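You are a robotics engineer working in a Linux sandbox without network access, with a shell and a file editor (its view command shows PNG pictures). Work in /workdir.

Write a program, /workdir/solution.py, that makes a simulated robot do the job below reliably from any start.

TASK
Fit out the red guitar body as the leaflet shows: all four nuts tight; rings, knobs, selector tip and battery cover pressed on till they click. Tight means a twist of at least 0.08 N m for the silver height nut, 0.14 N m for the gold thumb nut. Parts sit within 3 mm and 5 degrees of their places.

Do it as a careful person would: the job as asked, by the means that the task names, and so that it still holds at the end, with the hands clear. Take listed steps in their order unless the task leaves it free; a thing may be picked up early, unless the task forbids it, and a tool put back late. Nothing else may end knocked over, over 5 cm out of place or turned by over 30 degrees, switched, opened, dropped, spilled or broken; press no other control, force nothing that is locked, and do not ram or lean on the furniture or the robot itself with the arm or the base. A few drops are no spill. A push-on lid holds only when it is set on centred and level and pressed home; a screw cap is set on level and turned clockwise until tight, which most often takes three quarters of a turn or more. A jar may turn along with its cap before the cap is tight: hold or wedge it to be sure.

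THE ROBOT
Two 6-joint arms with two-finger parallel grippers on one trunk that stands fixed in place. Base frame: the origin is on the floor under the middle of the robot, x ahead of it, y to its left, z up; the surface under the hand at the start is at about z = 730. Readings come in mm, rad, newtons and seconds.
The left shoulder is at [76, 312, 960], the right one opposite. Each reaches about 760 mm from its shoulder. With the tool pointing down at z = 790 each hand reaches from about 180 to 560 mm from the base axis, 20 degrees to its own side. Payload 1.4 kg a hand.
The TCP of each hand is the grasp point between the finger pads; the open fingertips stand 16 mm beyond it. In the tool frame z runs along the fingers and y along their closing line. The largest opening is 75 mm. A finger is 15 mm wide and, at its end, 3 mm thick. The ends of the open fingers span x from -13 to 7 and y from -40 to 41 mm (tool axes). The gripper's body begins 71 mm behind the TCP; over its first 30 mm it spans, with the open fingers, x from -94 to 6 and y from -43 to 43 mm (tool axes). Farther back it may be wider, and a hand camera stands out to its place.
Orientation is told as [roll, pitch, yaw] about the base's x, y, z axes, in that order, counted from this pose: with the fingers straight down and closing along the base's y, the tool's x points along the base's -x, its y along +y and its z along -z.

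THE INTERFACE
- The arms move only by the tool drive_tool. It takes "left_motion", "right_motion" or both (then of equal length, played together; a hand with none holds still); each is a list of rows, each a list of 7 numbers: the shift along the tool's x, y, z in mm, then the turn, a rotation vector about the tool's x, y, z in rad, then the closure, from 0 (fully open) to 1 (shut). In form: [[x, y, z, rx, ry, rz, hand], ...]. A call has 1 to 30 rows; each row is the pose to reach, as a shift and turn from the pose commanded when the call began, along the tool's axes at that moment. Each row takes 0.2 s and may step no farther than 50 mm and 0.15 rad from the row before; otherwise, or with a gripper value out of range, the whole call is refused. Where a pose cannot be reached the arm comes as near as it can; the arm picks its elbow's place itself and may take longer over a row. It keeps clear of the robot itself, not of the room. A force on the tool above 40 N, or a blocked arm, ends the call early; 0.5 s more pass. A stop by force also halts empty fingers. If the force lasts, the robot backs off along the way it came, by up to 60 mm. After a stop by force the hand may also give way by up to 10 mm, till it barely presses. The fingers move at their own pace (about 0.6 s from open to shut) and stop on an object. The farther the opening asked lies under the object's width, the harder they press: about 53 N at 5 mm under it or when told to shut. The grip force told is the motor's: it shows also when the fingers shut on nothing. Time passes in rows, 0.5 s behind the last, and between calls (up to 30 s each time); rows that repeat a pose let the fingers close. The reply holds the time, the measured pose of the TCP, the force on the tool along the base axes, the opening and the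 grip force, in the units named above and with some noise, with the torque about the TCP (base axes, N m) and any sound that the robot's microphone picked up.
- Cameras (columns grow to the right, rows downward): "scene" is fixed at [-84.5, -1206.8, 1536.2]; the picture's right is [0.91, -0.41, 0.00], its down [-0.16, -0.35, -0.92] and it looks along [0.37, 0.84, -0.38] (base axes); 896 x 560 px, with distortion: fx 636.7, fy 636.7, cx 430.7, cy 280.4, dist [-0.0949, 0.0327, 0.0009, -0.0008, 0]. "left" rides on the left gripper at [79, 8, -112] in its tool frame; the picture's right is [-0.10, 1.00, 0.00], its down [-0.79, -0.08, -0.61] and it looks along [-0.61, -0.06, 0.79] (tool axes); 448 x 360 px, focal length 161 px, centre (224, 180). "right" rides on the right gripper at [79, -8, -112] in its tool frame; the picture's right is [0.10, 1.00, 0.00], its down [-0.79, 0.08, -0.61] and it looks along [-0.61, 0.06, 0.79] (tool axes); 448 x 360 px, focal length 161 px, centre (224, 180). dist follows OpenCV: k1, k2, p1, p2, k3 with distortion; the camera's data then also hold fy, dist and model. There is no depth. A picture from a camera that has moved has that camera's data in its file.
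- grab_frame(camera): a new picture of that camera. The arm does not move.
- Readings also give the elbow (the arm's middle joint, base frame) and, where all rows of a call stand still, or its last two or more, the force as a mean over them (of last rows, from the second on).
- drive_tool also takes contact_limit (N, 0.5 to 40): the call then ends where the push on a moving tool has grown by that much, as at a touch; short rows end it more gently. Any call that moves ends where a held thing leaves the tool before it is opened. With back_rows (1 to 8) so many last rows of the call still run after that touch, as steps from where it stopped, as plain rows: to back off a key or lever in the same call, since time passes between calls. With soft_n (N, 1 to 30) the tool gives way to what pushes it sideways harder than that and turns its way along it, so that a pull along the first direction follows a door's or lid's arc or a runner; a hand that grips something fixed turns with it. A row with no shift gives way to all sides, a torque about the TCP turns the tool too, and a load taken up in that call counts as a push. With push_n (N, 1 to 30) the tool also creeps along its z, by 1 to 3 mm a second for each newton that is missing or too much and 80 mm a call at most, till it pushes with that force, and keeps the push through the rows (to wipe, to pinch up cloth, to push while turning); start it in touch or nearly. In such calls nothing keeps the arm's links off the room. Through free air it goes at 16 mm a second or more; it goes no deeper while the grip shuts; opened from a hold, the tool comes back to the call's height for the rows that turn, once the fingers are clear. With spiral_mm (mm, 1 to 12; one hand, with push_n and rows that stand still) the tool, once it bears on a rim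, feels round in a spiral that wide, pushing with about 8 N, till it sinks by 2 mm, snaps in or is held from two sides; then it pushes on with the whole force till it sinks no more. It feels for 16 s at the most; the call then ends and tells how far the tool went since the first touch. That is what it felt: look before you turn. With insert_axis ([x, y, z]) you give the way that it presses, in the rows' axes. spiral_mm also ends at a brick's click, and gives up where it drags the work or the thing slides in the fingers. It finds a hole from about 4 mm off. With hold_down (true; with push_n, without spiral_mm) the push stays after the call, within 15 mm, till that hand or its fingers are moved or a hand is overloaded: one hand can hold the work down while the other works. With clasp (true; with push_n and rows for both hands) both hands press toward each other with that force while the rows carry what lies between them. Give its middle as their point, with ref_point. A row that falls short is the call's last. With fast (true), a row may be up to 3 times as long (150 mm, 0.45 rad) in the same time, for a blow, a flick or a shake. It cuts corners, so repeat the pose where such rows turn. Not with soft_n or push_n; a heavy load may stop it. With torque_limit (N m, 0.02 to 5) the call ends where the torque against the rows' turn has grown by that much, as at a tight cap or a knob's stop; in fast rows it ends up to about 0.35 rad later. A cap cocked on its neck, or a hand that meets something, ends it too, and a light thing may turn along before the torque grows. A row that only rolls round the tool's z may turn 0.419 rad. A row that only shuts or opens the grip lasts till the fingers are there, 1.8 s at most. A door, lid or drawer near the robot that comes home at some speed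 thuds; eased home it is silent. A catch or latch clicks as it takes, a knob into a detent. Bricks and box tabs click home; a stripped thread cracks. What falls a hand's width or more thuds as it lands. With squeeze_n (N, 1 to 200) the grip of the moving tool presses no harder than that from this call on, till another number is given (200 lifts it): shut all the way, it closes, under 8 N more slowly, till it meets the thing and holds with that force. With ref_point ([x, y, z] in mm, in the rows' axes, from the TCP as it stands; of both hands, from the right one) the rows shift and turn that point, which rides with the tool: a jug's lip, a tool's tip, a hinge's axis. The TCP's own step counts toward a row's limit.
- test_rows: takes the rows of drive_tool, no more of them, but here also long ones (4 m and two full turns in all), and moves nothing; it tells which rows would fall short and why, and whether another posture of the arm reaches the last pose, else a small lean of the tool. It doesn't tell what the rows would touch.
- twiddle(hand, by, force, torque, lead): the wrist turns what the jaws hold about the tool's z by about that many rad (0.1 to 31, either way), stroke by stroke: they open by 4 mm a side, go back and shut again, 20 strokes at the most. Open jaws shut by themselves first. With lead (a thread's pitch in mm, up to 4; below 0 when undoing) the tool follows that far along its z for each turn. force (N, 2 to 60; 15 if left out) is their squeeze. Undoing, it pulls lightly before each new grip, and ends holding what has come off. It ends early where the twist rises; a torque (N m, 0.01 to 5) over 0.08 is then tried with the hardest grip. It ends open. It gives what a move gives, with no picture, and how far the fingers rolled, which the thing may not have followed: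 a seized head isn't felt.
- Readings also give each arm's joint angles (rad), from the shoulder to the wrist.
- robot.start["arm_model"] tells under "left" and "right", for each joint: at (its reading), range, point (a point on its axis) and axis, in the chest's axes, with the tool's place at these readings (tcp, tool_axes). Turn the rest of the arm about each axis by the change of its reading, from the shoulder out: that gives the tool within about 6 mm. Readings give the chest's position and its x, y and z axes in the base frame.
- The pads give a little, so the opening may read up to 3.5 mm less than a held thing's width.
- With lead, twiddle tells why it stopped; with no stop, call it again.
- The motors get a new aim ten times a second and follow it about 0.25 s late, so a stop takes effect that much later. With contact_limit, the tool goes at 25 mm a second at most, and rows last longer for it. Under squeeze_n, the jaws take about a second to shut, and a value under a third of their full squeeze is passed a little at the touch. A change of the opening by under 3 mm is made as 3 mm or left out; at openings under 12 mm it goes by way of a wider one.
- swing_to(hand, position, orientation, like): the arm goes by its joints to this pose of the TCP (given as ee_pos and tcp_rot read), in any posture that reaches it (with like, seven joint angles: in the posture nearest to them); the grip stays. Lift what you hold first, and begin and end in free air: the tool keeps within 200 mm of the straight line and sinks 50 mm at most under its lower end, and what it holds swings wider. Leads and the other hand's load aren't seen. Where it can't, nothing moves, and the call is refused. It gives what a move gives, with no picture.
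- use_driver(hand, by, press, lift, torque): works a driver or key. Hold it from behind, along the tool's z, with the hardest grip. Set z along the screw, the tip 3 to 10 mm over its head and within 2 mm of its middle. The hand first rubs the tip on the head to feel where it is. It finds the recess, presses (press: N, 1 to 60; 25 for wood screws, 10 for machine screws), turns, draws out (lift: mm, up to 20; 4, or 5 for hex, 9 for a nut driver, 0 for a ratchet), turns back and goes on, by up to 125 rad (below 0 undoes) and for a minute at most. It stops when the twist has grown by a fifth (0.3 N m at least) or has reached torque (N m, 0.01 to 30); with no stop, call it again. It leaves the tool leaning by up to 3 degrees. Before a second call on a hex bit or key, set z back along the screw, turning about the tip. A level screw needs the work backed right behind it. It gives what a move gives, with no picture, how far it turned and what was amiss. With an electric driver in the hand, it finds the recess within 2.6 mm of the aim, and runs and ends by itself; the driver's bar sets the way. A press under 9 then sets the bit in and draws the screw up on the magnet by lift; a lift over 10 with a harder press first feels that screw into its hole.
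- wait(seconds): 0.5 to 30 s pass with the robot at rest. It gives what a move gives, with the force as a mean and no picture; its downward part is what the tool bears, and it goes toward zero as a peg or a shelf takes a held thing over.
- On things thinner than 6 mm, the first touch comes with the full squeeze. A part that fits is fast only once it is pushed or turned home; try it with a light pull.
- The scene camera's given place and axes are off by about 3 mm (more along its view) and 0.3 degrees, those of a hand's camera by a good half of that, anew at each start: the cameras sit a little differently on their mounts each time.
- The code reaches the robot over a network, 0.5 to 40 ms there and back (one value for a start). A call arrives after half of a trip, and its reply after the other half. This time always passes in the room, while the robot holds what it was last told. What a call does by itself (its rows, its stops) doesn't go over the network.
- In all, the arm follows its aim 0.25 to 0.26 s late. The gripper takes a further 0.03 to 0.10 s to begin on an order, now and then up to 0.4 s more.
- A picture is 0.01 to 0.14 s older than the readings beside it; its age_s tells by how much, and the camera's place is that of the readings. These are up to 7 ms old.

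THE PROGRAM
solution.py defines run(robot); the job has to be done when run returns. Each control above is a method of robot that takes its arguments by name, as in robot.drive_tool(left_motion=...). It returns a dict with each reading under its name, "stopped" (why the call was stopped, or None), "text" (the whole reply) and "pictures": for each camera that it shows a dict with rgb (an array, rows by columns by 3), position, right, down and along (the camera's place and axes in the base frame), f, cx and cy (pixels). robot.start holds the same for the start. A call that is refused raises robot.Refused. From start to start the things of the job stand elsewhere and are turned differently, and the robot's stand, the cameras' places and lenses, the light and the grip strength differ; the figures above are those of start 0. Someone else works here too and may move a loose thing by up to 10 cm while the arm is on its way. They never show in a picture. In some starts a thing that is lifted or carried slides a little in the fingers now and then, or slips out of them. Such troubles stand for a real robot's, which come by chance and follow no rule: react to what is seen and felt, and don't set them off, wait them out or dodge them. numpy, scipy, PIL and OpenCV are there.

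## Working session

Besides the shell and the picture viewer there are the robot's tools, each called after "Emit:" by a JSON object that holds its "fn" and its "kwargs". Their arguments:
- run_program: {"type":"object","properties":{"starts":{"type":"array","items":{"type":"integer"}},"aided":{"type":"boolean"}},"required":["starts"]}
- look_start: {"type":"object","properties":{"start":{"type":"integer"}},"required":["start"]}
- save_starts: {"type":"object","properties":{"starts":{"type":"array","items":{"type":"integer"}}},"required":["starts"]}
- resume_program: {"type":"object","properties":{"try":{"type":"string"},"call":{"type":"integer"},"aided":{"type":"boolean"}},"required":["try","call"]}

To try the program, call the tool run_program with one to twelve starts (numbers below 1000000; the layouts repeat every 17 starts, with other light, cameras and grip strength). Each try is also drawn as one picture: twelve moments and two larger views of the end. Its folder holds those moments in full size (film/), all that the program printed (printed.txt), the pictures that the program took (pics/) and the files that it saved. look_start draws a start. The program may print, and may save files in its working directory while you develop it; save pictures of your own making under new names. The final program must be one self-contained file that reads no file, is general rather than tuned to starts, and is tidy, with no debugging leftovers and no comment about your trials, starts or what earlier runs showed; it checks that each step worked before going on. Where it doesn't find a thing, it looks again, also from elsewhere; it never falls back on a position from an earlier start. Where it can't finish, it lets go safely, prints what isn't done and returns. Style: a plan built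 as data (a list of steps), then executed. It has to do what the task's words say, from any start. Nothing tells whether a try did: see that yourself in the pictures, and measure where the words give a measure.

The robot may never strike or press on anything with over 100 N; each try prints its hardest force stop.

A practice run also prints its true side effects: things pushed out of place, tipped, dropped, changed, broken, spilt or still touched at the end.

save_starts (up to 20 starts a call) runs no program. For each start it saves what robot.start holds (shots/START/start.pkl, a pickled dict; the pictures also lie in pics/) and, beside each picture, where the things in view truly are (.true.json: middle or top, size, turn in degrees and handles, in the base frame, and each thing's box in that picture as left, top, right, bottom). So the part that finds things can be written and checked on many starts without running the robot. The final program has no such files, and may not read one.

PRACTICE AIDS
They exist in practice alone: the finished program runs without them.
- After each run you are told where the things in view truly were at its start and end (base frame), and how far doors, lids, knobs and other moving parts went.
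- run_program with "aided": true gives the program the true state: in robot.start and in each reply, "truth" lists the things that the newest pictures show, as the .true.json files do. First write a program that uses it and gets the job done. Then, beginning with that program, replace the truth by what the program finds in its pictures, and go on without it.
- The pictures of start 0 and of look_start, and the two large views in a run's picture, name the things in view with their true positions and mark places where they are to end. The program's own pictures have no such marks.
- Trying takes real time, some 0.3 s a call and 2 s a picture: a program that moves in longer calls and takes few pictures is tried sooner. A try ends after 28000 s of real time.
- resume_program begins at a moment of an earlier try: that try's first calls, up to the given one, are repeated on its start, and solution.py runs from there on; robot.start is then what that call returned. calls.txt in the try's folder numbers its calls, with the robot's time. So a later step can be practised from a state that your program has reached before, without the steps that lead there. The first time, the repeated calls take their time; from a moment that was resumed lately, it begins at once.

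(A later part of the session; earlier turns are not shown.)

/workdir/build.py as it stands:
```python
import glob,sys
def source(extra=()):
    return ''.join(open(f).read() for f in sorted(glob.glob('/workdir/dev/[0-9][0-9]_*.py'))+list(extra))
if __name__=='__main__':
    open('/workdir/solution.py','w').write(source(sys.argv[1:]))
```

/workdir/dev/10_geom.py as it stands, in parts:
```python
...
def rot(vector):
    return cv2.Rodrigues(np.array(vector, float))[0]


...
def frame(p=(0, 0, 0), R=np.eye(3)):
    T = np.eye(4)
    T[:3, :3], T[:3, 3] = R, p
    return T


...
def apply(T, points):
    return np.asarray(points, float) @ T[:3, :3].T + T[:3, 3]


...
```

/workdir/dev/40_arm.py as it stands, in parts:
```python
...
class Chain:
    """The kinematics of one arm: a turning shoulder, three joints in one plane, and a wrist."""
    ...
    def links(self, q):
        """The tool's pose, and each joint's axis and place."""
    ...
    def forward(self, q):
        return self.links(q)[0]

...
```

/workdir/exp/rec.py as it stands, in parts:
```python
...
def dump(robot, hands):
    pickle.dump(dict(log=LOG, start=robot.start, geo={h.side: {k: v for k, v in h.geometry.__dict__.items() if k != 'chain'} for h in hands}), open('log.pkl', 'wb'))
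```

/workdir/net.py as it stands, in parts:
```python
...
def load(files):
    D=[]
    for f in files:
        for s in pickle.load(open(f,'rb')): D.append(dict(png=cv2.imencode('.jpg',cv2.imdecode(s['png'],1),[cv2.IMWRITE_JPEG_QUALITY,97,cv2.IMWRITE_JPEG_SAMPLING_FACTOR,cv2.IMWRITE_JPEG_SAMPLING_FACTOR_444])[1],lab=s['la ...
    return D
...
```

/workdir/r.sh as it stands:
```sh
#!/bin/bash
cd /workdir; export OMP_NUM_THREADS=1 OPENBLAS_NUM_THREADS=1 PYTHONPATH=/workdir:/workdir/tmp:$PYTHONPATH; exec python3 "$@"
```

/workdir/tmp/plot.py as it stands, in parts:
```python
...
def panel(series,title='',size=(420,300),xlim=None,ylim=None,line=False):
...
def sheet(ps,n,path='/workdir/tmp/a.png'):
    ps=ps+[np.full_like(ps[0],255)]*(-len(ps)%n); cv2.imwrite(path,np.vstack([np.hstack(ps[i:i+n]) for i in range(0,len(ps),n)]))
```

```bash
cd /workdir && cat dev/30_fit.py dev/60_see.py; cat exp/m7.py
```

```text
# ---------------------------------------------------------------- fitting shapes to pictures


class View:
    """A hand camera's picture, the camera's pose, and the things that hide parts of it."""

    def __init__(self, picture, pose, screens=()):
        self.rgb = np.ascontiguousarray(picture["rgb"])
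        self.pixels = self.rgb.astype(np.float32)
        self.f = picture["f"]
        self.centre = np.array([picture["cx"], picture["cy"]]) - 0.5
        self.size = np.array(self.rgb.shape[1::-1])
        self.pose, self.screens, self.tensors = pose, list(screens), {}

    @property
    def eye(self):
        return self.pose[:3, 3]

    def labels(self):
        return recognise(self.rgb)

    def slopes(self, blur):
        """The structure tensor of the colours (xx, xy, yy), smoothed over so many pixels."""
        if blur not in self.tensors:
            dx, dy = (cv2.Sobel(self.pixels, -1, i, 1 - i, scale=0.125) for i in (1, 0))
            tensor = np.dstack([(dx * dx).sum(2), (dx * dy).sum(2), (dy * dy).sum(2)])
            size = np.sqrt(tensor[..., :1] + tensor[..., 2:])
            ridge = (size / (cv2.dilate(size, np.ones((3, 3), np.uint8))[..., None] + 1e-3)) ** 2
            self.tensors[blur] = cv2.GaussianBlur(tensor * (ridge / (size + 12)) ** 2, (0, 0), blur)
        return self.tensors[blur]

    def move(self, change):
        """Correct the camera's pose, and with it that of the hand."""
        self.pose, self.tool = change @ self.pose, change @ self.tool
        self.screens = [(shape, change @ T) for shape, T in self.screens]

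    def project(self, points):
        local = (points - self.eye) @ self.pose[:3, :3]
        depth = np.maximum(local[..., 2], 1.0)
        return local[..., :2] / depth[..., None] * self.f + self.centre, depth

    def rays(self, uv):
        xy = (np.asarray(uv, float) - self.centre) / self.f
        return unit(np.concatenate([xy, np.ones_like(xy[..., :1])], -1) @ self.pose[:3, :3].T)

    def shows(self, points, margin=2, screens=(), owners=None):
        """Which points are in the picture and not behind a screen, other than the shape that they belong to."""
        uv, depth = self.project(points)
        ok = (depth > 20) & (uv > margin).all(1) & (uv < self.size - 1 - margin).all(1)
        for shape, T in [*self.screens, *screens]:
            ask, back = ok & np.not_equal(owners, shape), inv(T)
            if ask.any():
                ok[ask] = ~shape.blocks(apply(back, points[ask]), apply(back, self.eye))
        return ok


def sample(image, uv, how=cv2.INTER_LINEAR):
    uv = uv.astype(np.float32)
    return cv2.remap(image, uv[..., 0], uv[..., 1], how, borderMode=cv2.BORDER_REPLICATE)


def edge_evidence(view, pieces, T, reach, screens=()):
    """Look across each visible model edge for colour steps.

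    pieces are (shape, pose in the model's frame). Gives the edge points, the derivative of
    their offset (px) by the model's twist, their weights, and the offsets and strengths
    of the three best steps at each.
    """
    rows, owners = [], []
    for shape, local in pieces:
        pose = T @ local
        e = shape.seen_from(apply(inv(pose), view.eye))
        rows.append(np.c_[apply(pose, e[:, :3]), e[:, 3:6] @ pose[:3, :3].T, e[:, 13:]])
        owners += [shape] * len(e)
    e = np.vstack(rows)
    e = e[view.shows(e[:, :3], 2, screens, np.array(owners, object))]
    if len(e) < 3:
        return None
    points = e[:, :3]
    uv, depth = view.project(points)
    along = view.project(points + 0.1 * e[:, 3:6])[0] - uv
    weight = e[:, 6] * np.minimum(np.linalg.norm(along, axis=1) * 10, 1.5)
    along = unit(along)
    normal = np.c_[-along[:, 1], along[:, 0]]
    steps = np.arange(-reach - 1.5, reach + 1.6, 0.5)
    line = uv[:, None] + steps[:, None] * normal[:, None]
    profile = sum(sample(view.pixels, line + s * along[:, None], cv2.INTER_CUBIC)
                  for s in (-0.8, 0, 0.8)) / 3
    change = profile[:, 3:] - profile[:, :-3]
    steps = (steps[3:] + steps[:-3]) / 2
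    size = np.where(e[:, 7:] > 0, np.maximum(change[..., 0], 0) * 1.5, np.linalg.norm(change, axis=2))
    before, middle, after = size[:, :-2], size[:, 1:-1], size[:, 2:]
    peak = np.where((middle > before) & (middle >= after), middle, 0)
    offset = steps[1:-1] + 0.25 * np.clip((after - before) / (2 * middle - before - after + 1e-3), -1, 1)
    near_best = cv2.dilate(size, np.ones((1, 11), np.uint8))[:, 1:-1]
    strength = peak ** 2 / (peak ** 2 + 18 ** 2) * np.minimum(1.6 * peak / (near_best + 1e-3), 1) ** 2
    best = np.argsort(-strength * np.exp(-0.5 * (offset / reach) ** 2), 1)[:, :3]
    pull = np.c_[normal * view.f, -((uv - view.centre) * normal).sum(1)] / depth[:, None]
    pull = pull @ view.pose[:3, :3].T
    slope = np.c_[pull, cross(points - T[:3, 3], pull)]
    return points, slope, weight, np.take_along_axis(offset, best, 1), np.take_along_axis(strength, best, 1)


@dataclass
class Fit:
    pose: np.ndarray
    information: np.ndarray  # what the pictures alone tell of the pose
    score: float = 0.0  # the share of the visible edges that were found
    amount: float = 0.0  # how much edge was visible


def fit(views, pieces, start, cov, reaches=(5, 3, 2), prior=None, screens=()):
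    """Move a model from its start pose until its edges lie on those of the pictures."""
    if isinstance(pieces, Shape):
        pieces = [(pieces, np.eye(4))]
    prior = start if prior is None else prior
    stiffness = np.linalg.inv(cov)
    result = Fit(start, np.zeros((6, 6)))
    for reach in reaches:
        found = [edge_evidence(view, pieces, result.pose, reach, screens) for view in views]
        found = [f for f in found if f is not None]
        if not found:
            break
        _, slope, weight, offset, strength = (np.concatenate(part) for part in zip(*found))
        home, step = twist_to(result.pose, prior), np.zeros(6)
        for sigma in np.geomspace(0.55 * reach, max(0.2 * reach, 0.6), 6):
            match = strength * np.exp(-0.5 * ((offset - (slope @ step)[:, None]) / sigma) ** 2)
            share = match / (match.sum(1, keepdims=True) + 0.1)
            trust = weight / max(sigma, 0.8) ** 2
            information = slope.T @ (slope * (trust * share.sum(1))[:, None])
            wish = slope.T @ (trust * (share * offset).sum(1))
            step = np.linalg.solve(information + stiffness, wish + stiffness @ home)
        match = strength * np.exp(-0.5 * ((offset - (slope @ step)[:, None]) / 0.7) ** 2)
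        result = Fit(nudge(result.pose, step), information, weight @ match.max(1) / weight.sum(), weight.sum())
    return result



# ---------------------------------------------------------------- recognising and locating the parts

NET_WIDTHS = (20, 32, 40, 40)
NET_DOWN, NET_UP = (1, 2, 2, 1), (0, 1, 1)  # the residual layers at each level
RANDOM = np.random.default_rng(0)


def recognise(rgb):
    """Label a picture at half its size with a small U-shaped convolutional net.

    The channels are the chance of each kind of part, that of any part, and how far up
    its own axis (0 to 1) the part's visible surface is.
    """
    stream = io.BytesIO(zlib.decompress(base64.b85decode("".join(NET_WEIGHTS.split()))))

    def layer(x, n, size=1):
        scale, bias = np.frombuffer(stream.read(4 * n), "<f2").reshape(2, n).astype(np.float32)
        weights = np.frombuffer(stream.read(size * size * x.shape[2] * n), np.int8).reshape(size, size, -1, n) * scale
        padded = np.pad(x, [(size // 2,) * 2] * 2 + [(0, 0)])
        return bias + sum(padded[i:i + len(x), j:j + x.shape[1]] @ weights[i, j] for i, j in np.ndindex(size, size))

    def residual(x, times):
        for _ in range(times):
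            x = x + np.maximum(layer(x, x.shape[2], 3), 0)
        return x

    x = np.sqrt(np.pad(rgb, [(0, -n % 16) for n in rgb.shape[:2]] + [(0, 0)], "edge") / np.float32(255)) * 4 - 2.4
    levels = []
    for n, times in zip(NET_WIDTHS, NET_DOWN):
        x = np.concatenate([x[i::2, j::2] for i, j in np.ndindex(2, 2)], 2)
        x = residual(np.maximum(layer(x, n, 1 if levels else 3), 0), times)
        levels.append(x)
    for skip, times in zip(levels[-2::-1], NET_UP):
        x = residual(skip + layer(x, skip.shape[2]).repeat(2, 0).repeat(2, 1), times)
    x = layer(x, len(KINDS) + 2)[:rgb.shape[0] // 2, :rgb.shape[1] // 2]
    odds = np.exp(x[..., :-1] - x[..., :-1].max(2, keepdims=True))
    chance = odds[..., 1:] / odds.sum(2, keepdims=True)
    return np.dstack([chance, chance.sum(2), x[..., -1]])


class Chart:
    """How strongly each kind of part has been seen on each spot of the bench; near and new pictures count most."""

    CELL = 4.0

    def __init__(self, ground, body):
        axes = [np.arange(a, a + n * ground.CELL, self.CELL) for a, n in zip(ground.CORNER, ground.SIZE)]
        self.xy = np.stack(np.meshgrid(*axes), -1)
        self.height = ground.height(self.xy)
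        on_table = ((self.xy > TABLE.min(0)) & (self.xy < TABLE.max(0))).all(2)
        self.bench = on_table & (self.height < 1) & (self.xy @ body[0, :2] + body[0, 3] > TRUNK_X + 40)
        self.seen = np.zeros((*self.height.shape, len(KINDS)), np.float32)
        self.weight = np.zeros(self.height.shape, np.float32)

    def add(self, view, screens):
        points = np.dstack([self.xy, self.height + 7])
        distance = np.linalg.norm(points - view.eye, axis=2)
        ok = self.bench & (distance < np.minimum(480, 2.8 * (view.eye[2] - self.height)))
        ok[ok] = view.shows(points[ok], 4, screens)
        weight = (200 / distance[ok]) ** 4
        self.weight[ok] = np.minimum(self.weight[ok], 0.6) + weight
        i, j = np.clip(view.project(points[ok])[0] / 2, 0, view.size / 2 - 1).astype(int).T
        self.seen[ok] += (weight / self.weight[ok])[:, None] * (view.labels[j, i, :len(KINDS)] - self.seen[ok])

    def forget(self, kind, place, radius):
        near = np.linalg.norm(self.xy - place[:2], axis=2) < radius
        self.seen[near, KINDS.index(kind)], self.weight[near] = 0, np.minimum(self.weight[near], 0.1)

    def spots(self, kind, taken, n):
        """The n likeliest places of this kind, away from those that are taken."""
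        sigma = 0.5 * kind.radius + 3
        mass = cv2.GaussianBlur(self.seen[..., KINDS.index(kind)], (0, 0), sigma / self.CELL)
        mass *= 2 * np.pi * (sigma ** 2 + 0.25 * kind.radius ** 2) / kind.area
        found = []
        for i in range(len(taken) + n):
            peak = np.unravel_index(mass.argmax(), mass.shape)
            spot = taken[i][:2] if i < len(taken) else self.xy[peak]
            if i >= len(taken) and mass[peak] > 0.1:
                found.append(np.r_[spot, self.height[peak]])
            mass[np.linalg.norm(self.xy - spot, axis=2) < kind.radius + 14] = 0
        return found


class Likeness:
    """How well a part at given poses matches some pictures: their labels (up to 1) and their edges (as much again)."""

    def __init__(self, kind, views, place):
        self.kind, self.looks = kind, []
        z = kind.skin[:, 2]
        self.level = np.abs(z) / kind.top if kind.two_sided else (z - kind.bottom) / (kind.top - kind.bottom)
        for view in views:
            labels = view.labels
            own, other = labels[..., KINDS.index(kind)], labels[..., -2] - labels[..., KINDS.index(kind)]
            uv = np.stack(np.meshgrid(*[np.arange(0.5, n, 2) for n in view.size]), -1)
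            middle, depth = view.project(place)
            near = np.linalg.norm(uv - middle, axis=2) < (1.5 * kind.radius + 30) * view.f / depth
            rays, clear = view.rays(uv[near]), np.zeros(own.shape, np.float32)
            beyond = view.eye + rays * ((place[2] + 1 - view.eye[2]) / np.minimum(rays[:, 2], -0.05))[:, None]
            clear[near] = view.shows(beyond, 0, FIXTURES[:1], kind.shape)
            gain = 2 * own + other - 1
            labels = np.dstack([np.where(clear > 0, gain, 0.6 * np.maximum(gain, 0)), own, labels[..., -1], clear])
            self.looks.append((view, labels, np.linalg.norm(view.eye - place) ** -2))

    def __call__(self, R, p, blur=None):
        total = sum(weight * (self.filling(view, labels, R, p) + (self.edges(view, labels, R, p, blur) if blur else 0))
                    for view, labels, weight in self.looks)
        return total / sum(weight for _, _, weight in self.looks)

    def of(self, pose):
        return self(pose[None, :3, :3], pose[None, :3, 3], 0.5)[0]

    def filling(self, view, labels, R, p):
        kind = self.kind
        points = kind.skin @ R.transpose(0, 2, 1) + p[:, None]
        area = np.maximum((unit(view.eye - p)[:, None] @ R)[:, 0] @ kind.facing.T, 0) / kind.area
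        uv = view.project(points)[0]
        gain, own, level, _ = sample(labels, uv / 2 - 0.25).transpose(2, 0, 1)
        area *= in_sight(view, points, uv)
        return (area * (gain - 1.2 * own * np.abs(level - self.level))).sum(1)

    def edges(self, view, labels, R, p, blur):
        eye = ((view.eye - p)[:, None] @ R)[:, 0]
        e = self.kind.shape.edges
        seen = self.kind.edge_sights[(unit(eye) @ SIGHTS.T).argmax(1)]
        sight = unit(eye[:, None] - e[:, :3])
        f1, f2 = (sight * e[:, 6:9]).sum(-1), (sight * e[:, 9:12]).sum(-1)
        seen = seen & np.where(e[:, 12] > 0, f1 * f2 < 0, np.maximum(f1, f2) > 0.12)
        i, j = np.nonzero(seen)
        points = (R[i] @ e[j, :3, None])[..., 0] + p[i]
        uv = view.project(points)[0]
        along = view.project(points + 0.1 * (R[i] @ e[j, 3:6, None])[..., 0])[0] - uv
        weight = e[j, 13] * np.linalg.norm(along, axis=1) * in_sight(view, points, uv)
        weight *= sample_list(labels, uv / 2 - 0.25)[:, 3]
        xx, xy, yy = sample_list(view.slopes(blur), uv).T
        dx, dy = unit(along).T
        step = np.maximum(xx * dy * dy - 2 * xy * dx * dy + yy * dx * dx - 0.5 * (xx * dx * dx + 2 * xy * dx * dy + yy * dy * dy), 0)
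        found = np.sqrt(step)
        usual = self.kind.edge_length * view.f / np.linalg.norm(view.eye - p, axis=1) * 0.1
        return 2 * np.bincount(i, weight * (found - 0.3), len(R)) / usual


def sample_list(image, uv):
    padded = np.pad(uv, [(0, -len(uv) % 256), (0, 0)])
    return sample(image, padded.reshape(-1, 256, 2)).reshape(len(padded), -1)[:len(uv)] if len(uv) else np.zeros((0, image.shape[2]))


def in_sight(view, points, uv):
    """Which of these points lie in the picture and not behind the board's edge."""
    share = np.clip((BOARD_Z - BODY_Z - points[..., 2:]) / (view.eye[2] - points[..., 2:]), 0, 1)
    crossing = points[..., :2] + share * (view.eye[:2] - points[..., :2])
    behind = (share[..., 0] > 0.005) & ((crossing > BOARD.min(0)) & (crossing < BOARD.max(0))).all(-1)
    return ((uv > 0) & (uv < view.size)).all(-1) & ~behind


def evolve(value, R, p, shift, turn, blurs, size=60, along=False):
    """A random search for the pose of the highest value, from these poses, in ever smaller steps.

    shift and turn are the first steps' sizes along each axis, or their directions if along is set.
    """
    for i, blur in enumerate(blurs):
        best = np.argsort(-value(R, p, blur))[np.arange(size) % 5]
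        step = RANDOM.normal(size=(size, 6)) * 0.72 ** i * (np.arange(size) >= 5)[:, None]
        step = step[:, [0, 0, 0, 3, 3, 3]] if along else step
        R, p = Rotation.from_rotvec(step[:, 3:] * turn).as_matrix() @ R[best], p[best] + step[:, :3] * shift
    values = value(R, p, blurs[-1])
    return frame(p[values.argmax()], R[values.argmax()])


def locate(kind, views, ground, spot, leaning=True):
    """How well the pictures show a part near a spot, and its pose there: flat, or leaning on something."""
    likeness = Likeness(kind, views, spot)
    feet = np.vstack([kind.corners, kind.skin[::3]])

    def gaps(R, p):
        points = feet @ R.transpose(0, 2, 1) + p[:, None]
        return points[..., 2] - ground.floor(points[..., :2])

    def standing(R, p, blur):
        p[:, 2] -= gaps(R, p).min(1)
        return likeness(R, p, blur)

    def free(R, p, blur):
        gap = gaps(R, p)
        return likeness(R, p, blur) - 0.04 * np.maximum(gap.min(1), 0) + 0.4 * np.minimum(gap + 0.5, 0).mean(1)

    def rated(pose, unlikely=0.0):
        R, p = pose[None, :3, :3], pose[None, :3, 3]
        gap = gaps(R, p)[0]
        borne = apply(pose, feet[gap < max(gap.min(), 0) + 1.5])[:, :2].astype(np.float32)
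        tipping = -cv2.pointPolygonTest(cv2.convexHull(borne), pose[:2, 3].tolist(), True)
        return free(R, p, 0.5)[0] - np.clip(0.03 * (tipping - 1), 0, 0.15) - unlikely, pose

    found = []
    for up in kind.lies:
        for quarter in range(1 if kind.round and abs(up[2]) == 1 else 4 if kind.round else 2):
            R = np.array([rot(yaw * Z) @ turn_onto(up, Z) for yaw in (quarter + np.arange(200) / 200) * np.pi / 2])
            p = spot + RANDOM.normal(size=(len(R), 3)) * (5 + 0.1 * kind.radius)
            found.append(rated(evolve(standing, R, p, 3.0, 0.25 * Z, (None, None, None, 1.2, 1.2, 0.5, 0.5, 0.5))))
    flat = sorted(found, key=lambda entry: -entry[0])
    for (_, pose), toward in itertools.product(flat[:2 * leaning], (X, Y, -X, -Y)):
        slant = RANDOM.uniform(0.3, 1.0, (300, 1)) ** (1 + kind.radius / 25)
        R = Rotation.from_rotvec(slant * (toward + RANDOM.normal(size=(300, 3)) * 0.3)).as_matrix() @ pose[:3, :3]
        pose = evolve(free, R, pose[:3, 3] + RANDOM.normal(size=(300, 3)) * 3, 2.0, 3.5 / kind.radius, (None, None, 1.2, 1.2, 1.2))
        pose = fit(views, kind.shape, pose, spread([2, 2, 1.2], 0.15), (3, 2, 2)).pose
        found.append(rated(pose, 0.06))
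    return max(found, key=lambda entry: entry[0])
def say(t): pass
def note(**k): pass
def extra(t): return ''
import pickle
def run(robot):
    rng=np.random.default_rng(int(abs(robot.start['left_ee_pos'][0])*10)); out=[]
    hands=[Hand(robot,s) for s in('left','right')]
    for h in sorted(hands,key=lambda h:h.q[0]): h.travel(PARKED,0)
    for h in hands:
        c=h.chain
        for q0 in([0.2,0.45,1.9,0.7,1.57,0],[0.75,0.6,1.7,0.7,1.57,0]):
            h.travel(np.array(q0),3); n=0
            while n<110:
                az=rng.uniform(-1.3,.75)*c.mirror; r=rng.uniform(130,380); p=np.r_[c.shoulder[:2]+r*np.array([np.cos(az),np.sin(az)]),rng.uniform(745,860)]
                if p[0]<200: continue
                R=rot(rng.uniform(0,1.1)*rot(rng.uniform(0,6.3)*Z)@X)@rot(rng.uniform(0,6.3)*Z)@DOWN; q=c.inverse(frame(p,R))
                if not c.room(q)>0.03 or q[2]<2.3 and rng.random()<.8: continue
                path=np.linspace(h.aim,q,31)[1:]; path=h.aim+(q-h.aim)*(1-np.linspace(1,0,31)[1:,None]**1.5); back=inv(c.forward(h.aim))
                rows=[[*T[:3,3].tolist(),*rotvec(T[:3,:3]).tolist(),0] for T in(back@c.forward(x) for x in path)]
                try: out.append((h.side,path,robot.test_rows(**{h.side+'_motion':rows})['text'])); n+=1
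                except robot.Refused as e: out.append((h.side,path,'REFUSED '+str(e))); n+=1
        h.travel(PARKED,0)
    pickle.dump(dict(out=out,start=robot.start),open('log.pkl','wb'))
```

```bash
cd /workdir && ls tmp runs | head -150; cat tmp/dyn2.py; cat tmp/replay.py; nproc; free -g
```

```text
runs:
002_start1
003_start9
004_start4
004_start9
005_start9
006_start9
007_start16
007_start4
007_start9
008_start7
008_start8
009_start0
009_start2
010_start1
010_start10
010_start2
010_start3
010_start5
010_start6
010_start7
010_start8
011_start16
011_start9
012_start16
012_start9
013_start16
013_start4
014_start0
014_start16
014_start4
015_start16
015_start4
015_start9
016_start9
017_start19
017_start20
017_start21
017_start25
017_start26
017_start27
017_start28
017_start29
017_start30
017_start31
017_start32
017_start33
018_start43
018_start46
018_start48
018_start49
018_start50
019_start10
019_start9
020_start9
021_start51
021_start63
022_start7
023_start64
023_start71
023_start75
024_start10
024_start9

tmp:
a.png
ag.py
an.py
b.png
bias.py
bias2.py
c.png
cal.pkl
cal.py
dims.pkl
dims.py
dims2.py
dyn.pkl
dyn.py
dyn2.py
e1.py
e2.py
e3.py
e4.py
e5.py
err.py
fin.py
finger.py
finger2.py
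gfit.pkl
gfit.py
grip.py
k.py
kfit.py
label.log
leaf.py
mask_left.png
mask_right.png
net1.log
net2.log
net3.log
o.png
off.py
own.py
pdims.py
peck.py
peck2.py
pgroups.pkl
pgroups.py
plot.py
replay.py
sec.sh
side.py
stiff.py
sub.py
t1.py
t10.py
t2.py
t3.py
t4.py
t5.py
t6.py
t7.py
t8.py
t9.py
top.py
u1.py
u2.py
u3.py
u4.py
u5.py
u6.py
u7.py
u8.py
v1.py
v2.py
v20.py
v3.py
v4.py
vnet.py
w1.py
w10.py
w11.py
w12.py
w2.pkl
w2.py
w3.py
w4.py
w5.py
w6.py
from dyn import *
P=pickle.load(open('tmp/dyn.pkl','rb')); D=pickle.load(open('tmp/w8.pkl','rb')); d=readlog('runs/023_start64'); C={s:Chain(d['start'],s) for s in('left','right')}
rng=np.random.default_rng(0); S=[c for c in D if 11<=len(c['path'])<=13 and c['q1'][2]>.5]; S=[S[i] for i in rng.choice(len(S),500)]
q1=np.array([c['q1'] for c in S]); g=np.array([c['g'] for c in S]); M=np.array([inertia(C[c['s']],c['q1']) for c in S]); J6=np.array([C[c['s']].jacobian(c['q1']) for c in S]); J=J6[:,:3]
band=(np.array([P['a%d'%j] for j in range(1,7)])+np.array([0,P['b2'],P['b3'],P['b4'],P['b5'],0])*abs(g))/K; print(band.mean(0)*1e3)
tw=np.c_[rng.normal(size=(500,2))*1.5,rng.choice([0,10,12.],500)+rng.normal(size=500)*2,rng.normal(size=(500,3))*.008]; q0=q1+np.linalg.solve(J6,tw[...,None])[...,0]
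g_sim=g*(1+.25*rng.normal(size=g.shape)); trim=-np.array([0,P['e2'],P['e3'],P['e4'],P['e4'],0])*g/K
import dyn
def test(name,amps,B,sign=[1,1,-1,1,1,1],ff=1):
    n=2; line=np.array([q0+(q1-q0)*t for t in(.5,1)]); rows=list(line+ff*B*np.clip((q1-q0)/.002,-1,1))+[q1+a*B*sign for a in amps]+[q1]
    paths=np.array([q0]+rows).transpose(1,0,2)+trim[:,None]
    Q=dict(P); Q['e2'],Q['e3'],Q['e4']=P['e2']*1,P['e3'],P['e4']
    out,tr=simulate(Q,paths,np.full(500,len(rows)),q0,M,g_sim,trace=True); 
    sagerr=np.array([0,P['e2'],P['e3'],P['e4'],P['e4'],0])*(g_sim-g)/K
    e=np.einsum('nij,nj->ni',J,out-q1-sagerr); ex=np.einsum('nij,tnj->tni',J,tr[45:]-q1)
    print('%-26s rows %2d mean %s sd %s | low %.1f side %.1f'%(name,len(rows),e.mean(0),e.std(0),np.percentile(ex[...,2].min(0),10),np.percentile(np.linalg.norm(ex[...,:2],axis=2).max(0),90)))
alt=lambda a,b,n,k:np.repeat(np.linspace(a,b,n)*(-1.)**np.arange(n),k)
test('now',np.repeat([1.1,-1,.9,-.8],2),FRICTION+0*band); test('now1.3',1.3*np.repeat([1.1,-1,.9,-.8],2),FRICTION+0*band); test('none',[],band)
for a,b,n,k in[(1.1,.8,4,2),(1.4,.9,4,2),(1.4,.8,6,2),(1.3,.7,8,2),(2,1,8,1),(2.5,1.2,8,1),(2.5,1,10,1),(3,1,10,1),(2.2,1,12,1),(2.6,1,14,1),(2,1.2,10,1)]:
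    for sg in([1,1,-1,1,1,1],[1,1,-1,-1,1,1],[1,1,1,1,1,1])[:1+2*(n==10 and a==2.5)]: test('%s %s'%((a,b,n,k),sg[2:4]),alt(a,b,n,k),band,sg)
"replay(run, stop_call, hook): run that try's own solution.py on its logged replies"
import pickle,cv2,numpy as np,os,sys
class Stop(BaseException): pass
class Fake:
    class Refused(Exception): pass
    def __init__(s,d,stop): s.start=d['start']; s.calls=[e for e in d['log'] if e['call']!='note']; s.i=0; s.stop=stop; s.warn=0
    def __getattr__(s,name):
        def call(**kw):
            if s.i>=s.stop: raise Stop
            e=s.calls[s.i]; s.i+=1
            assert e['call']==name,(e['n'],e['call'],name)
            for k,v in kw.items():
                if k.endswith('motion') and (np.shape(v)!=np.shape(e['args'][k]) or np.abs(np.subtract(v,e['args'][k])).max()>0.2) and s.warn<3: s.warn+=1; print('differs',e['n'])
            r=dict(e['reply'])
            if r.get('pictures'): r['pictures']={c:{**p,'rgb':cv2.imdecode(p['rgb'],1)} for c,p in r['pictures'].items()}
            return r
        return call
def replay(run,stop,hook=None,source=None):
    d=pickle.load(open(f'/workdir/runs/{run}/log.pkl','rb')); g={'__name__':'sol'}; import types; m=types.ModuleType('sol'); sys.modules['sol']=m; g=m.__dict__
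    exec(compile(source or open(f'/workdir/runs/{run}/solution.py').read(),'sol','exec'),g)
    g['say']=lambda t:None; g['note']=lambda **k:None
    os.makedirs('/tmp/rp',exist_ok=True); os.chdir('/tmp/rp'); fake=Fake(d,stop); g['FAKE']=fake
    if hook: hook(g)
    try: g['run'](fake)
    except Stop: pass
    os.chdir('/workdir'); return g
2
               total        used        free      shared  buff/cache   available
Mem:               3           0           3           0           0           3
Swap:              0           0           0
```

```bash
cd /workdir
cat tmp/lib.py 2>/dev/null | head -30; cat lib.py | head -60; cat > tmp/x1.py <<'E'
import pickle,re,collections,numpy as np
c=collections.Counter()
for s in(9,10):
    d=pickle.load(open(f'runs/024_start{s}/log.pkl','rb'))
    for side,path,t in d['out']:
        c[re.sub(r'-?\d+\.?\d*','N',t)[:260]]+=1
for k,v in c.most_common(14): print(v,repr(k))
E
./r.sh tmp/x1.py
```

```text
import build,pickle,inspect,time,glob,sys
exec(compile(build.source(),'<lib>','exec'))
from tools import montage
from scipy.spatial import cKDTree
np.set_printoptions(suppress=True,precision=2,linewidth=200)
def campose(pic): return frame(pic['position'],rot(rotvec(np.c_[pic['right'],pic['down'],pic['along']])))
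def defaults(f): return {k:v.default for k,v in inspect.signature(f).parameters.items() if isinstance(v.default,float)}
def aspieces(p): return [(p,np.eye(4))] if isinstance(p,Shape) else p
def refine(make,params,groups,its=4,sd=2.,reach=2,verbose=True,fixed=()):
    "groups: dicts views,pose,cov,prior,screens,arg"
    P=dict(params); keys=[k for k in P if k not in fixed]
    for it in range(its):
        A=np.eye(len(keys))/sd**2; b=np.array([(params[k]-P[k]) for k in keys])/sd**2; sc=[]; cache={}
        for g in groups:
            arg=g.get('arg',())
            if arg not in cache:
                base=aspieces(make(*arg,**P)); pts=lambda pc:np.vstack([apply(T,s.edges[:,:3]) for s,T in pc]); p0=pts(base); D=[]
                for k in keys:
                    p1=pts(aspieces(make(*arg,**{**P,k:P[k]+.01}))); d=(p1[cKDTree(p1).query(p0)[1]]-p0)/.01; d[np.linalg.norm(d,axis=1)>6]=0; D.append(d)
                cache[arg]=(base,cKDTree(p0),np.stack(D,-1))
            base,tree,D=cache[arg]
            r=fit(g['views'],base,g['pose'],g['cov'],(3,2),g['prior'],g.get('screens',())); g['pose']=r.pose; g['score']=r.score; sc.append(r.score)
            ev=[e for e in (edge_evidence(v,base,r.pose,reach,g.get('screens',())) for v in g['views']) if e is not None]
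            if not ev or r.score<g.get('least',.15): continue
            pt,sl,w,off,st=(np.concatenate(x) for x in zip(*ev))
            J=np.einsum('ni,nik->nk',sl[:,:3]@r.pose[:3,:3],D[tree.query(apply(inv(r.pose),pt))[1]])
            m=st*np.exp(-.5*(off/(.5*reach))**2); sh=m/(m.sum(1,keepdims=True)+.1); W=w*sh.sum(1); y=w*(sh*off).sum(1)
            S=np.linalg.inv(g['cov']); App=sl.T@(sl*W[:,None])+S; Apk=sl.T@(J*W[:,None]); bp=sl.T@y+S@twist_to(r.pose,g['prior'])
            K=np.linalg.solve(App,Apk); A+=J.T@(J*W[:,None])-Apk.T@K; b+=J.T@y-K.T@bp
        d=np.linalg.solve(A,b)
        for k,x in zip(keys,d): P[k]+=float(x)
    if verbose: print('score %.3f'%np.mean(sc),', '.join('%s=%.1f'%(k,P[k]) for k in keys),'| last step %.2f'%np.abs(d).max())
    return P
def draw(view,pieces,T,im=None,s=3,col=(0,255,0),screens=()):
    if im is None: im=cv2.resize(view.rgb[...,::-1],None,fx=s,fy=s,interpolation=cv2.INTER_CUBIC)
    for sh,L in aspieces(pieces):
        e=sh.seen_from(apply(inv(T@L),view.eye)); p=apply(T@L,e[:,:3]); p=p[view.shows(p,2,screens)]
        for u in (view.project(p)[0]+.5)*s-.5: cv2.circle(im,(int(u[0]*16),int(u[1]*16)),10,col,-1,cv2.LINE_AA,4)
    return im
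def cut(im,view,p,r,s=3,out=None):
    u=(view.project(np.array(p,float))[0]+.5)*s
    o=cv2.getRectSubPix(im,(int(2*r*s),)*2,(float(u[0]),float(u[1])))[::-1,::-1].copy()
    return cv2.resize(o,(out,out),interpolation=cv2.INTER_AREA) if out else o
say=note=lambda *a,**k:None
extra=reading=lambda *a:''
702 'every row is in reach'
10 "left hand would fall short: row N, N, N, N, N, N (row N: the arm would meet the robot's body; short by N mm and N rad; no clear posture reaches the last pose from here; it does with the tool turned by [N, N, N] rad about the base axes)"
8 "right hand would fall short: row N, N, N, N, N, N, N, N, N, N (row N: the arm would meet the robot's body; short by N mm and N rad; no clear posture reaches the last pose from here; it does with the tool turned by [N, N, N] rad about the base axes)"
7 "left hand would fall short: row N, N, N, N, N (row N: the arm would meet the robot's body; short by N mm and N rad; no clear posture reaches the last pose from here; it does with the tool turned by [N, N, N] rad about the base axes)"
7 "right hand would fall short: row N, N, N, N, N, N, N, N (row N: the arm would meet the robot's body; short by N mm and N rad; no clear posture reaches the last pose from here; it does with the tool turned by [N, N, N] rad about the base axes)"
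6 "left hand would fall short: row N (row N: the arm would meet the robot's body; short by N mm and N rad; no clear posture reaches the last pose from here; it does with the tool turned by [N, N, N] rad about the base axes)"
6 "left hand would fall short: row N, N, N, N, N, N, N, N, N, N, N, N, N, N (row N: the arm would meet the robot's body; short by N mm and N rad; no clear posture reaches the last pose from here; it does with the tool turned by [N, N, N] rad about the base axes)"
6 "right hand would fall short: row N, N, N, N, N, N (row N: the arm would meet the robot's body; short by N mm and N rad; no clear posture reaches the last pose from here; it does with the tool turned by [N, N, N] rad about the base axes)"
6 "right hand would fall short: row N, N, N, N, N, N, N, N (row N: the arm would meet the robot's body; short by N mm and N rad; no clear posture reaches the last pose from here)"
6 "right hand would fall short: row N, N, N, N (row N: the arm would meet the robot's body; short by N mm and N rad; no clear posture reaches the last pose from here; it does with the tool turned by [N, N, N] rad about the base axes)"
5 "left hand would fall short: row N, N, N, N, N, N, N (row N: the arm would meet the robot's body; short by N mm and N rad; no clear posture reaches the last pose from here; it does with the tool turned by [N, N, N] rad about the base axes)"
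5 "left hand would fall short: row N, N, N, N, N, N, N, N, N, N, N, N, N (row N: the arm would meet the robot's body; short by N mm and N rad; no clear posture reaches the last pose from here)"
5 "left hand would fall short: row N, N, N, N, N, N, N, N (row N: the arm would meet the robot's body; short by N mm and N rad; no clear posture reaches the last pose from here; it does with the tool turned by [N, N, N] rad about the base axes)"
5 "left hand would fall short: row N, N, N, N (row N: the arm would meet the robot's body; short by N mm and N rad; no clear posture reaches the last pose from here; it does with the tool turned by [N, N, N] rad about the base axes)"
```

```bash
cd /workdir && cat > tmp/x1.py <<'E'
from lib import *
import collections
from plot import *
R=[];kinds=collections.Counter()
for s in(9,10):
    d=pickle.load(open(f'runs/024_start{s}/log.pkl','rb')); C={k:Chain(d['start'],k) for k in('left','right')}
    for side,path,t in d['out']:
        m=re.search(r'fall short: row ([\d, ]+) \(row \d+: ([^;]*);',t)
        if m:
            kinds[m.group(2)]+=1; rows=[int(x) for x in m.group(1).split(',')]; f=rows[0]-1
            if 'body' not in m.group(2): 
                for q in path[:f]: R.append((side,q,0))
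                continue
            for q in path[:f]: R.append((side,q,0))
            R.append((side,path[f],1))
        elif 'REFUSED' not in t:
            for q in path: R.append((side,q,0))
print(kinds,len(R))
pickle.dump(R,open('tmp/coll.pkl','wb'))
q=np.array([r[1] for r in R]); y=np.array([r[2] for r in R])
print(C['left'].low,C['left'].high,C['left'].points,C['left'].tool)
F=[]
for side,qq,_ in R:
    c=C[side]; T,ax,pt=c.links(qq); cam=apply(T,[79,8*(1 if side=='left' else -1),-112]); 
    az=-c.mirror*qq[0]; Rz=rot(-az*Z); loc=lambda p:(Rz@(p-c.shoulder))*[1,c.mirror,1]
    F.append(np.r_[loc(pt[4]),loc(cam),loc(T[:3,3]),loc(apply(T,[-94,0,-71])),pt[4]*[1,c.mirror,1],cam*[1,c.mirror,1]])
F=np.array(F); pickle.dump(F,open('tmp/collF.pkl','wb'))
i=np.flatnonzero(y)[::4]
for k in i: print(R[k][0][0],q[k].round(2),'wr',F[k,:3].round(),'cam',F[k,3:6].round(),'W',F[k,12:15].round())
E
./r.sh tmp/x1.py | cut -c1-200; cat tmp/plot.py
```

```text
Counter({"the arm would meet the robot's body": 172, 'joint 6 at its end (1 is at the shoulder)': 6}) 25152
[-2.58 -1.54  0.03 -1.54  0.03 -2.06] [3.02 2.06 3.05 1.54 3.11 2.06] [[  60.1   299.8   919.  ]
 [  80.15  299.8   959.9 ]
 [  80.07  299.8  1223.93]
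 [  20.09  299.8  1468.91]
 [  20.09  299.8  1542.97]
 [  20.09  299.8  1542.97]] [[   1.     -0.      0.     64.08]
 [   0.     -0.     -1.    133.54]
 [   0.      1.      0.   1542.97]
 [   0.      0.      0.      1.  ]]
l [-0.9   0.61  2.06  1.18  1.35  0.68] wr [287.   0.   9.] cam [186. -81.  47.] W [239. 524. 928.]
l [0.59 0.07 2.66 0.14 1.83 1.32] wr [212.   0.  33.] cam [ 198. -100.  -56.] W [236. 182. 952.]
l [0.89 0.12 2.41 0.5  2.24 1.11] wr [250.   0.  63.] cam [200. -50. -52.] W [217. 105. 982.]
l [-0.05 -0.05  2.87  0.11  1.92 -1.02] wr [158.  -0.  19.] cam [105. 121.  -7.] W [218. 308. 938.]
l [ 0.66  0.03  2.54  0.6   1.74 -1.37] wr [209.  -0.  56.] cam [190. 129.  24.] W [225. 172. 975.]
l [ 0.87  0.2   2.53  0.11  1.46 -0.84] wr [247.   0.  28.] cam [193.  91. -56.] W [218. 111. 947.]
l [-0.34  0.24  2.55  0.28  1.11 -0.13] wr [229.  -0.  15.] cam [113.  -3. -53.] W [276. 377. 934.]
l [ 0.04 -0.23  2.72  0.57  1.31 -1.12] wr [163.   0.  67.] cam [124.  96. -19.] W [223. 294. 986.]
l [-0.15  0.35  2.51  0.26  1.12 -0.46] wr [237.   0.  -4.] cam [133.  32. -83.] W [295. 336. 915.]
l [ 0.9   0.69  2.1   0.8   1.85 -1.32] wr [295.  -0. -33.] cam [267. 131. -39.] W [244.  69. 886.]
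l [-1.14  0.3   2.44  0.53  0.91  0.31] wr [240.   0.  18.] cam [118. -57.   9.] W [161. 517. 937.]
r [-0.24  0.41  2.39  0.65  0.74 -0.69] wr [243.   0.   2.] cam [128.  17. -66.] W [296. 357. 921.]
r [ 0.84  0.36  2.22  0.98  1.83 -1.03] wr [264.   0.  45.] cam [203. 120.  45.] W [236. 103. 964.]
r [ 0.83  0.34  2.54  0.19  1.74 -1.77] wr [234.  -0.  -5.] cam [267. 127. -36.] W [218. 128. 914.]
r [-0.46 -0.15  2.67  0.6   1.61  1.5 ] wr [174.  -0.  64.] cam [ 159. -120.    4.] W [216. 377. 983.]
r [0.69 0.23 2.56 0.06 1.52 0.95] wr [242.   0.  19.] cam [182. -98. -51.] W [247. 147. 938.]
r [ 0.25  0.25  2.52  0.7   1.73 -1.7 ] wr [205.   0.  20.] cam [217. 128. -20.] W [259. 249. 939.]
r [0.71 0.46 2.28 0.56 1.75 1.61] wr [277.  -0.   3.] cam [ 262. -111.  -72.] W [269. 120. 922.]
r [ 0.92  0.19  2.35  0.77  2.   -1.3 ] wr [246.  -0.  59.] cam [221. 132.  64.] W [210. 105. 978.]
r [-0.64 -0.34  2.7   0.7   1.18 -2.  ] wr [153.  -0.  84.] cam [219.  80.  -2.] W [ 183.  392. 1003.]
r [ 0.7   0.01  2.71 -0.09  1.1  -1.51] wr [213.  -0.  41.] cam [264.  85. -50.] W [222. 162. 960.]
r [0.51 0.43 2.38 0.27 1.63 0.76] wr [272.   0.  -3.] cam [182. -75. -69.] W [298. 167. 916.]
r [ 0.3   0.18  2.86 -0.26  1.75 -0.61] wr [178.   0.  -6.] cam [102.  86. -77.] W [230. 248. 913.]
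r [-0.22 -0.14  2.78  0.43  1.5  -1.8 ] wr [159.   0.  43.] cam [199. 114. -17.] W [215. 334. 962.]
l [-0.01  0.    2.69  0.5   1.73  1.86] wr [177.   0.  37.] cam [ 202. -110.  -38.] W [238. 302. 956.]
l [-0.5  -0.34  2.84  0.01  1.13 -0.28] wr [170.   0.  69.] cam [115.  15. -53.] W [209. 382. 988.]
l [-0.97  0.03  2.8   0.14  0.85 -1.7 ] wr [173.   0.  17.] cam [218.  55. -97.] W [158. 443. 936.]
l [-0.26 -0.21  2.5   0.75  1.36  0.07] wr [196.   0. 110.] cam [ 79. -12.  44.] W [ 250.  350. 1029.]
l [0.73 0.62 2.25 0.49 2.14 0.23] wr [280.  -0. -37.] cam [149.  13. -65.] W [268. 113. 882.]
l [0.74 0.34 2.32 0.27 2.   0.58] wr [289.   0.  28.] cam [200. -33. -67.] W [273. 104. 947.]
l [0.09 0.01 2.85 0.16 1.96 1.85] wr [157.  -0.  13.] cam [195. -91. -79.] W [217. 286. 932.]
l [-0.23  0.38  2.53  0.63  1.14  1.58] wr [203.   0.  -7.] cam [ 197. -134.   -2.] W [258. 346. 912.]
l [ 0.73  0.22  2.68  0.08  1.71 -1.43] wr [207.  -0.   2.] cam [205. 129. -35.] W [214. 161. 921.]
l [ 1.05  0.53  2.06  0.5   1.55 -0.82] wr [337.  -0.  19.] cam [262.  94. -42.] W [229.   7. 938.]
l [ 0.62  0.32  2.48 -0.12  1.47  0.62] wr [275.  -0.  14.] cam [202. -70. -75.] W [284. 140. 933.]
r [-0.33  0.16  2.68  0.09  1.34  0.33] wr [208.   0.  14.] cam [102. -44. -55.] W [257. 367. 933.]
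r [ 0.56  0.53  2.46  0.66  2.1  -1.2 ] wr [213.   0. -28.] cam [187. 129.   0.] W [241. 188. 891.]
r [-0.86 -0.12  2.65  0.39  1.58  1.13] wr [194.  -0.  64.] cam [ 148. -108.   -2.] W [188. 447. 983.]
r [-0.92  0.12  2.49  0.6   1.3   0.81] wr [223.  -0.  50.] cam [130. -95.  26.] W [194. 478. 969.]
r [ 0.76  0.7   2.72 -1.15  1.74  1.32] wr [235.   0. -58.] cam [ 266. -106. -135.] W [231. 138. 861.]
r [-0.47 -0.11  2.87  0.15  1.53  1.18] wr [155.  -0.  27.] cam [ 114. -113.  -34.] W [198. 370. 946.]
r [-0.82  0.43  2.77  0.06  0.69  0.59] wr [166.   0. -41.] cam [ 62. -81. -15.] W [174. 422. 878.]
r [ 0.26 -0.13  2.81  0.32  1.83 -1.02] wr [159.  -0.  37.] cam [106. 120.   5.] W [214. 259. 956.]
import numpy as np,cv2
COL=[(200,60,0),(0,0,220),(0,150,0),(160,0,160),(0,140,220),(120,120,0),(0,0,0),(130,130,130)]
def panel(series,title='',size=(420,300),xlim=None,ylim=None,line=False):
    W,H=size; im=np.full((H,W,3),255,np.uint8)
    if not series: return im
    X=np.concatenate([np.asarray(s[0],float) for s in series]); Y=np.concatenate([np.asarray(s[1],float) for s in series])
    x0,x1=xlim or (np.nanmin(X),np.nanmax(X)); y0,y1=ylim or (np.nanmin(Y),np.nanmax(Y))
    px=lambda x:int(35+(x-x0)/(x1-x0+1e-9)*(W-45)); py=lambda y:int(H-20-(y-y0)/(y1-y0+1e-9)*(H-40))
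    for lo,hi,horiz in((x0,x1,0),(y0,y1,1)):
        st=10**np.floor(np.log10((hi-lo+1e-9)/3)); st*=next(k for k in(1,2,5,10) if (hi-lo)/(st*k)<9)
        for v in np.arange(np.ceil(lo/st),np.floor(hi/st)+1)*st:
            c=(150,150,150) if abs(v)<1e-9 else (230,230,230)
            if horiz: cv2.line(im,(35,py(v)),(W-10,py(v)),c); cv2.putText(im,'%g'%round(v,4),(0,py(v)+4),0,.35,(0,0,0))
            else: cv2.line(im,(px(v),20),(px(v),H-20),c); cv2.putText(im,'%g'%round(v,4),(px(v)-8,H-6),0,.35,(0,0,0))
    for i,(x,y) in enumerate(series):
        P=[(px(a),py(b)) for a,b in zip(x,y) if np.isfinite(a+b)]
        for p in P: cv2.circle(im,p,2,COL[i%8],-1)
        if line: cv2.polylines(im,[np.array(P,np.int32)],False,COL[i%8])
    cv2.putText(im,title,(40,14),0,.45,(0,0,0)); return im
def sheet(ps,n,path='/workdir/tmp/a.png'):
    ps=ps+[np.full_like(ps[0],255)]*(-len(ps)%n); cv2.imwrite(path,np.vstack([np.hstack(ps[i:i+n]) for i in range(0,len(ps),n)]))
```

```bash
cd /workdir && cat > tmp/x2.py <<'E'
from lib import *
from plot import *
R=pickle.load(open('tmp/coll.pkl','rb')); d=pickle.load(open('runs/024_start9/log.pkl','rb')); C={k:Chain(d['start'],k) for k in('left','right')}
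q=np.array([r[1] for r in R]); y=np.array([r[2] for r in R])>0
keep=y|(q[:,2]>2.0); R=[r for r,k in zip(R,keep) if k]; q=q[keep]; y=y[keep]; print(len(q))
TT=[];LL=[]
for side,qq,_ in R:
    c=C[side]; T=c.forward(qq); M=np.diag([1,c.mirror,1,1]); m2=np.diag([1,c.mirror,1,1]); TT.append(M@T@m2); az=-c.mirror*qq[0]; LL.append(M@frame(R=rot(-az*Z))@frame(-c.shoulder)@T@m2)
TT=np.array(TT); LL=np.array(LL); pickle.dump((q,y,TT,LL,[r[0] for r in R]),open('tmp/coll2.pkl','wb'))
ps=[]
for name,p in dict(tcp=(0,0,16),cam=(79,8,-112),back=(-94,0,-71)).items():
    a=(LL@np.r_[p,1])[:,:3]; b=(TT@np.r_[p,1])[:,:3]
    ps+=[panel([(np.hypot(a[~y,0],a[~y,1]),a[~y,2]),(np.hypot(a[y,0],a[y,1]),a[y,2])],name+' r z',xlim=(0,450)),panel([(b[~y,0],b[~y,1]),(b[y,0],b[y,1])],name+' base xy',xlim=(50,450)),panel([(b[~y,0],b[~y,2]),(b[y,0],b[y,2])],name+' base xz',xlim=(50,450))]
sheet(ps,3)
E
./r.sh tmp/x2.py
```

```text
16880
```

View /workdir/tmp/a.png

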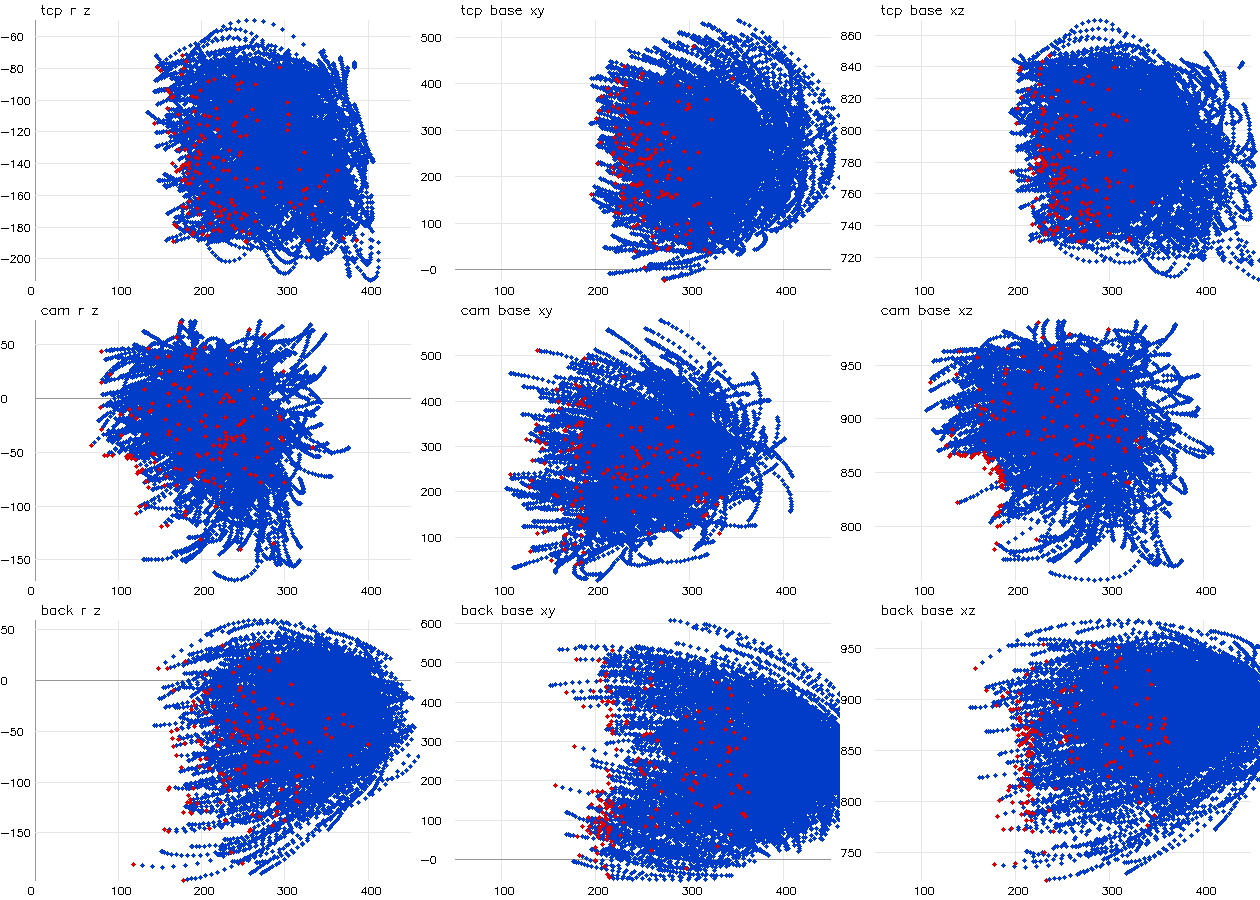

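```bash
cd /workdir && cat > tmp/x3.py <<'E'
from lib import *
from plot import *
from scipy.optimize import minimize
q,y,TT,LL,S=pickle.load(open('tmp/coll2.pkl','rb'))
def dist(p,x0,z0):
    a,b=p[...,0]-x0,p[...,2]-z0
    return np.hypot(np.maximum(a,0),np.maximum(b,0))+np.minimum(np.maximum(a,b),0)
def gap(v):
    x0,z0=v[:2]; sp=v[2:].reshape(-1,4); P=np.einsum('nij,kj->nki',TT[:,:3],np.c_[sp[:,:3],np.ones(len(sp))])
    return dist(P,x0,z0)-sp[:,3]
v0=np.r_[150,830,79,8,-112,40,-44,0,-90,80,-20,0,-20,50,-44,0,-170,50]
def loss(v):
    g=gap(v).min(1); return (20*np.logaddexp(0,g[y]/3).clip(0,6).sum()+np.logaddexp(0,-g[~y]/3).sum())/100+1e-4*((v-v0)**2).sum()
r=minimize(loss,v0,method='BFGS'); v=r.x; print(v.round()); g=gap(v); print(np.percentile(g.min(1)[y],[0,10,50,80,90,95,100]),(g.min(1)[~y]<-5).sum(),np.bincount(g.argmin(1)[y]))
for k in np.flatnonzero(y&(g.min(1)>6)): print(S[k][0],q[k],g[k].round(),TT[k,:3,3].round())
E
./r.sh tmp/x3.py
```

```text
[ 154.  846.   87.   10. -116.   28.  -40.   -2.  -62.   86.  -15.    8.   -7.   52.  -53.   -6. -163.   44.]
[-49.32 -17.43  -7.17  -3.39  -2.02   0.3   41.92] 205 [ 51 114   4   3]
r [ 0.21 -0.55  2.73  0.56  1.51  0.46] [ 61.  32.  30. 146.] [223. 236. 858.]
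l [-0.26 -0.21  2.5   0.75  1.36  0.07] [ 92.  50.  42. 167.] [234. 306. 863.]
```

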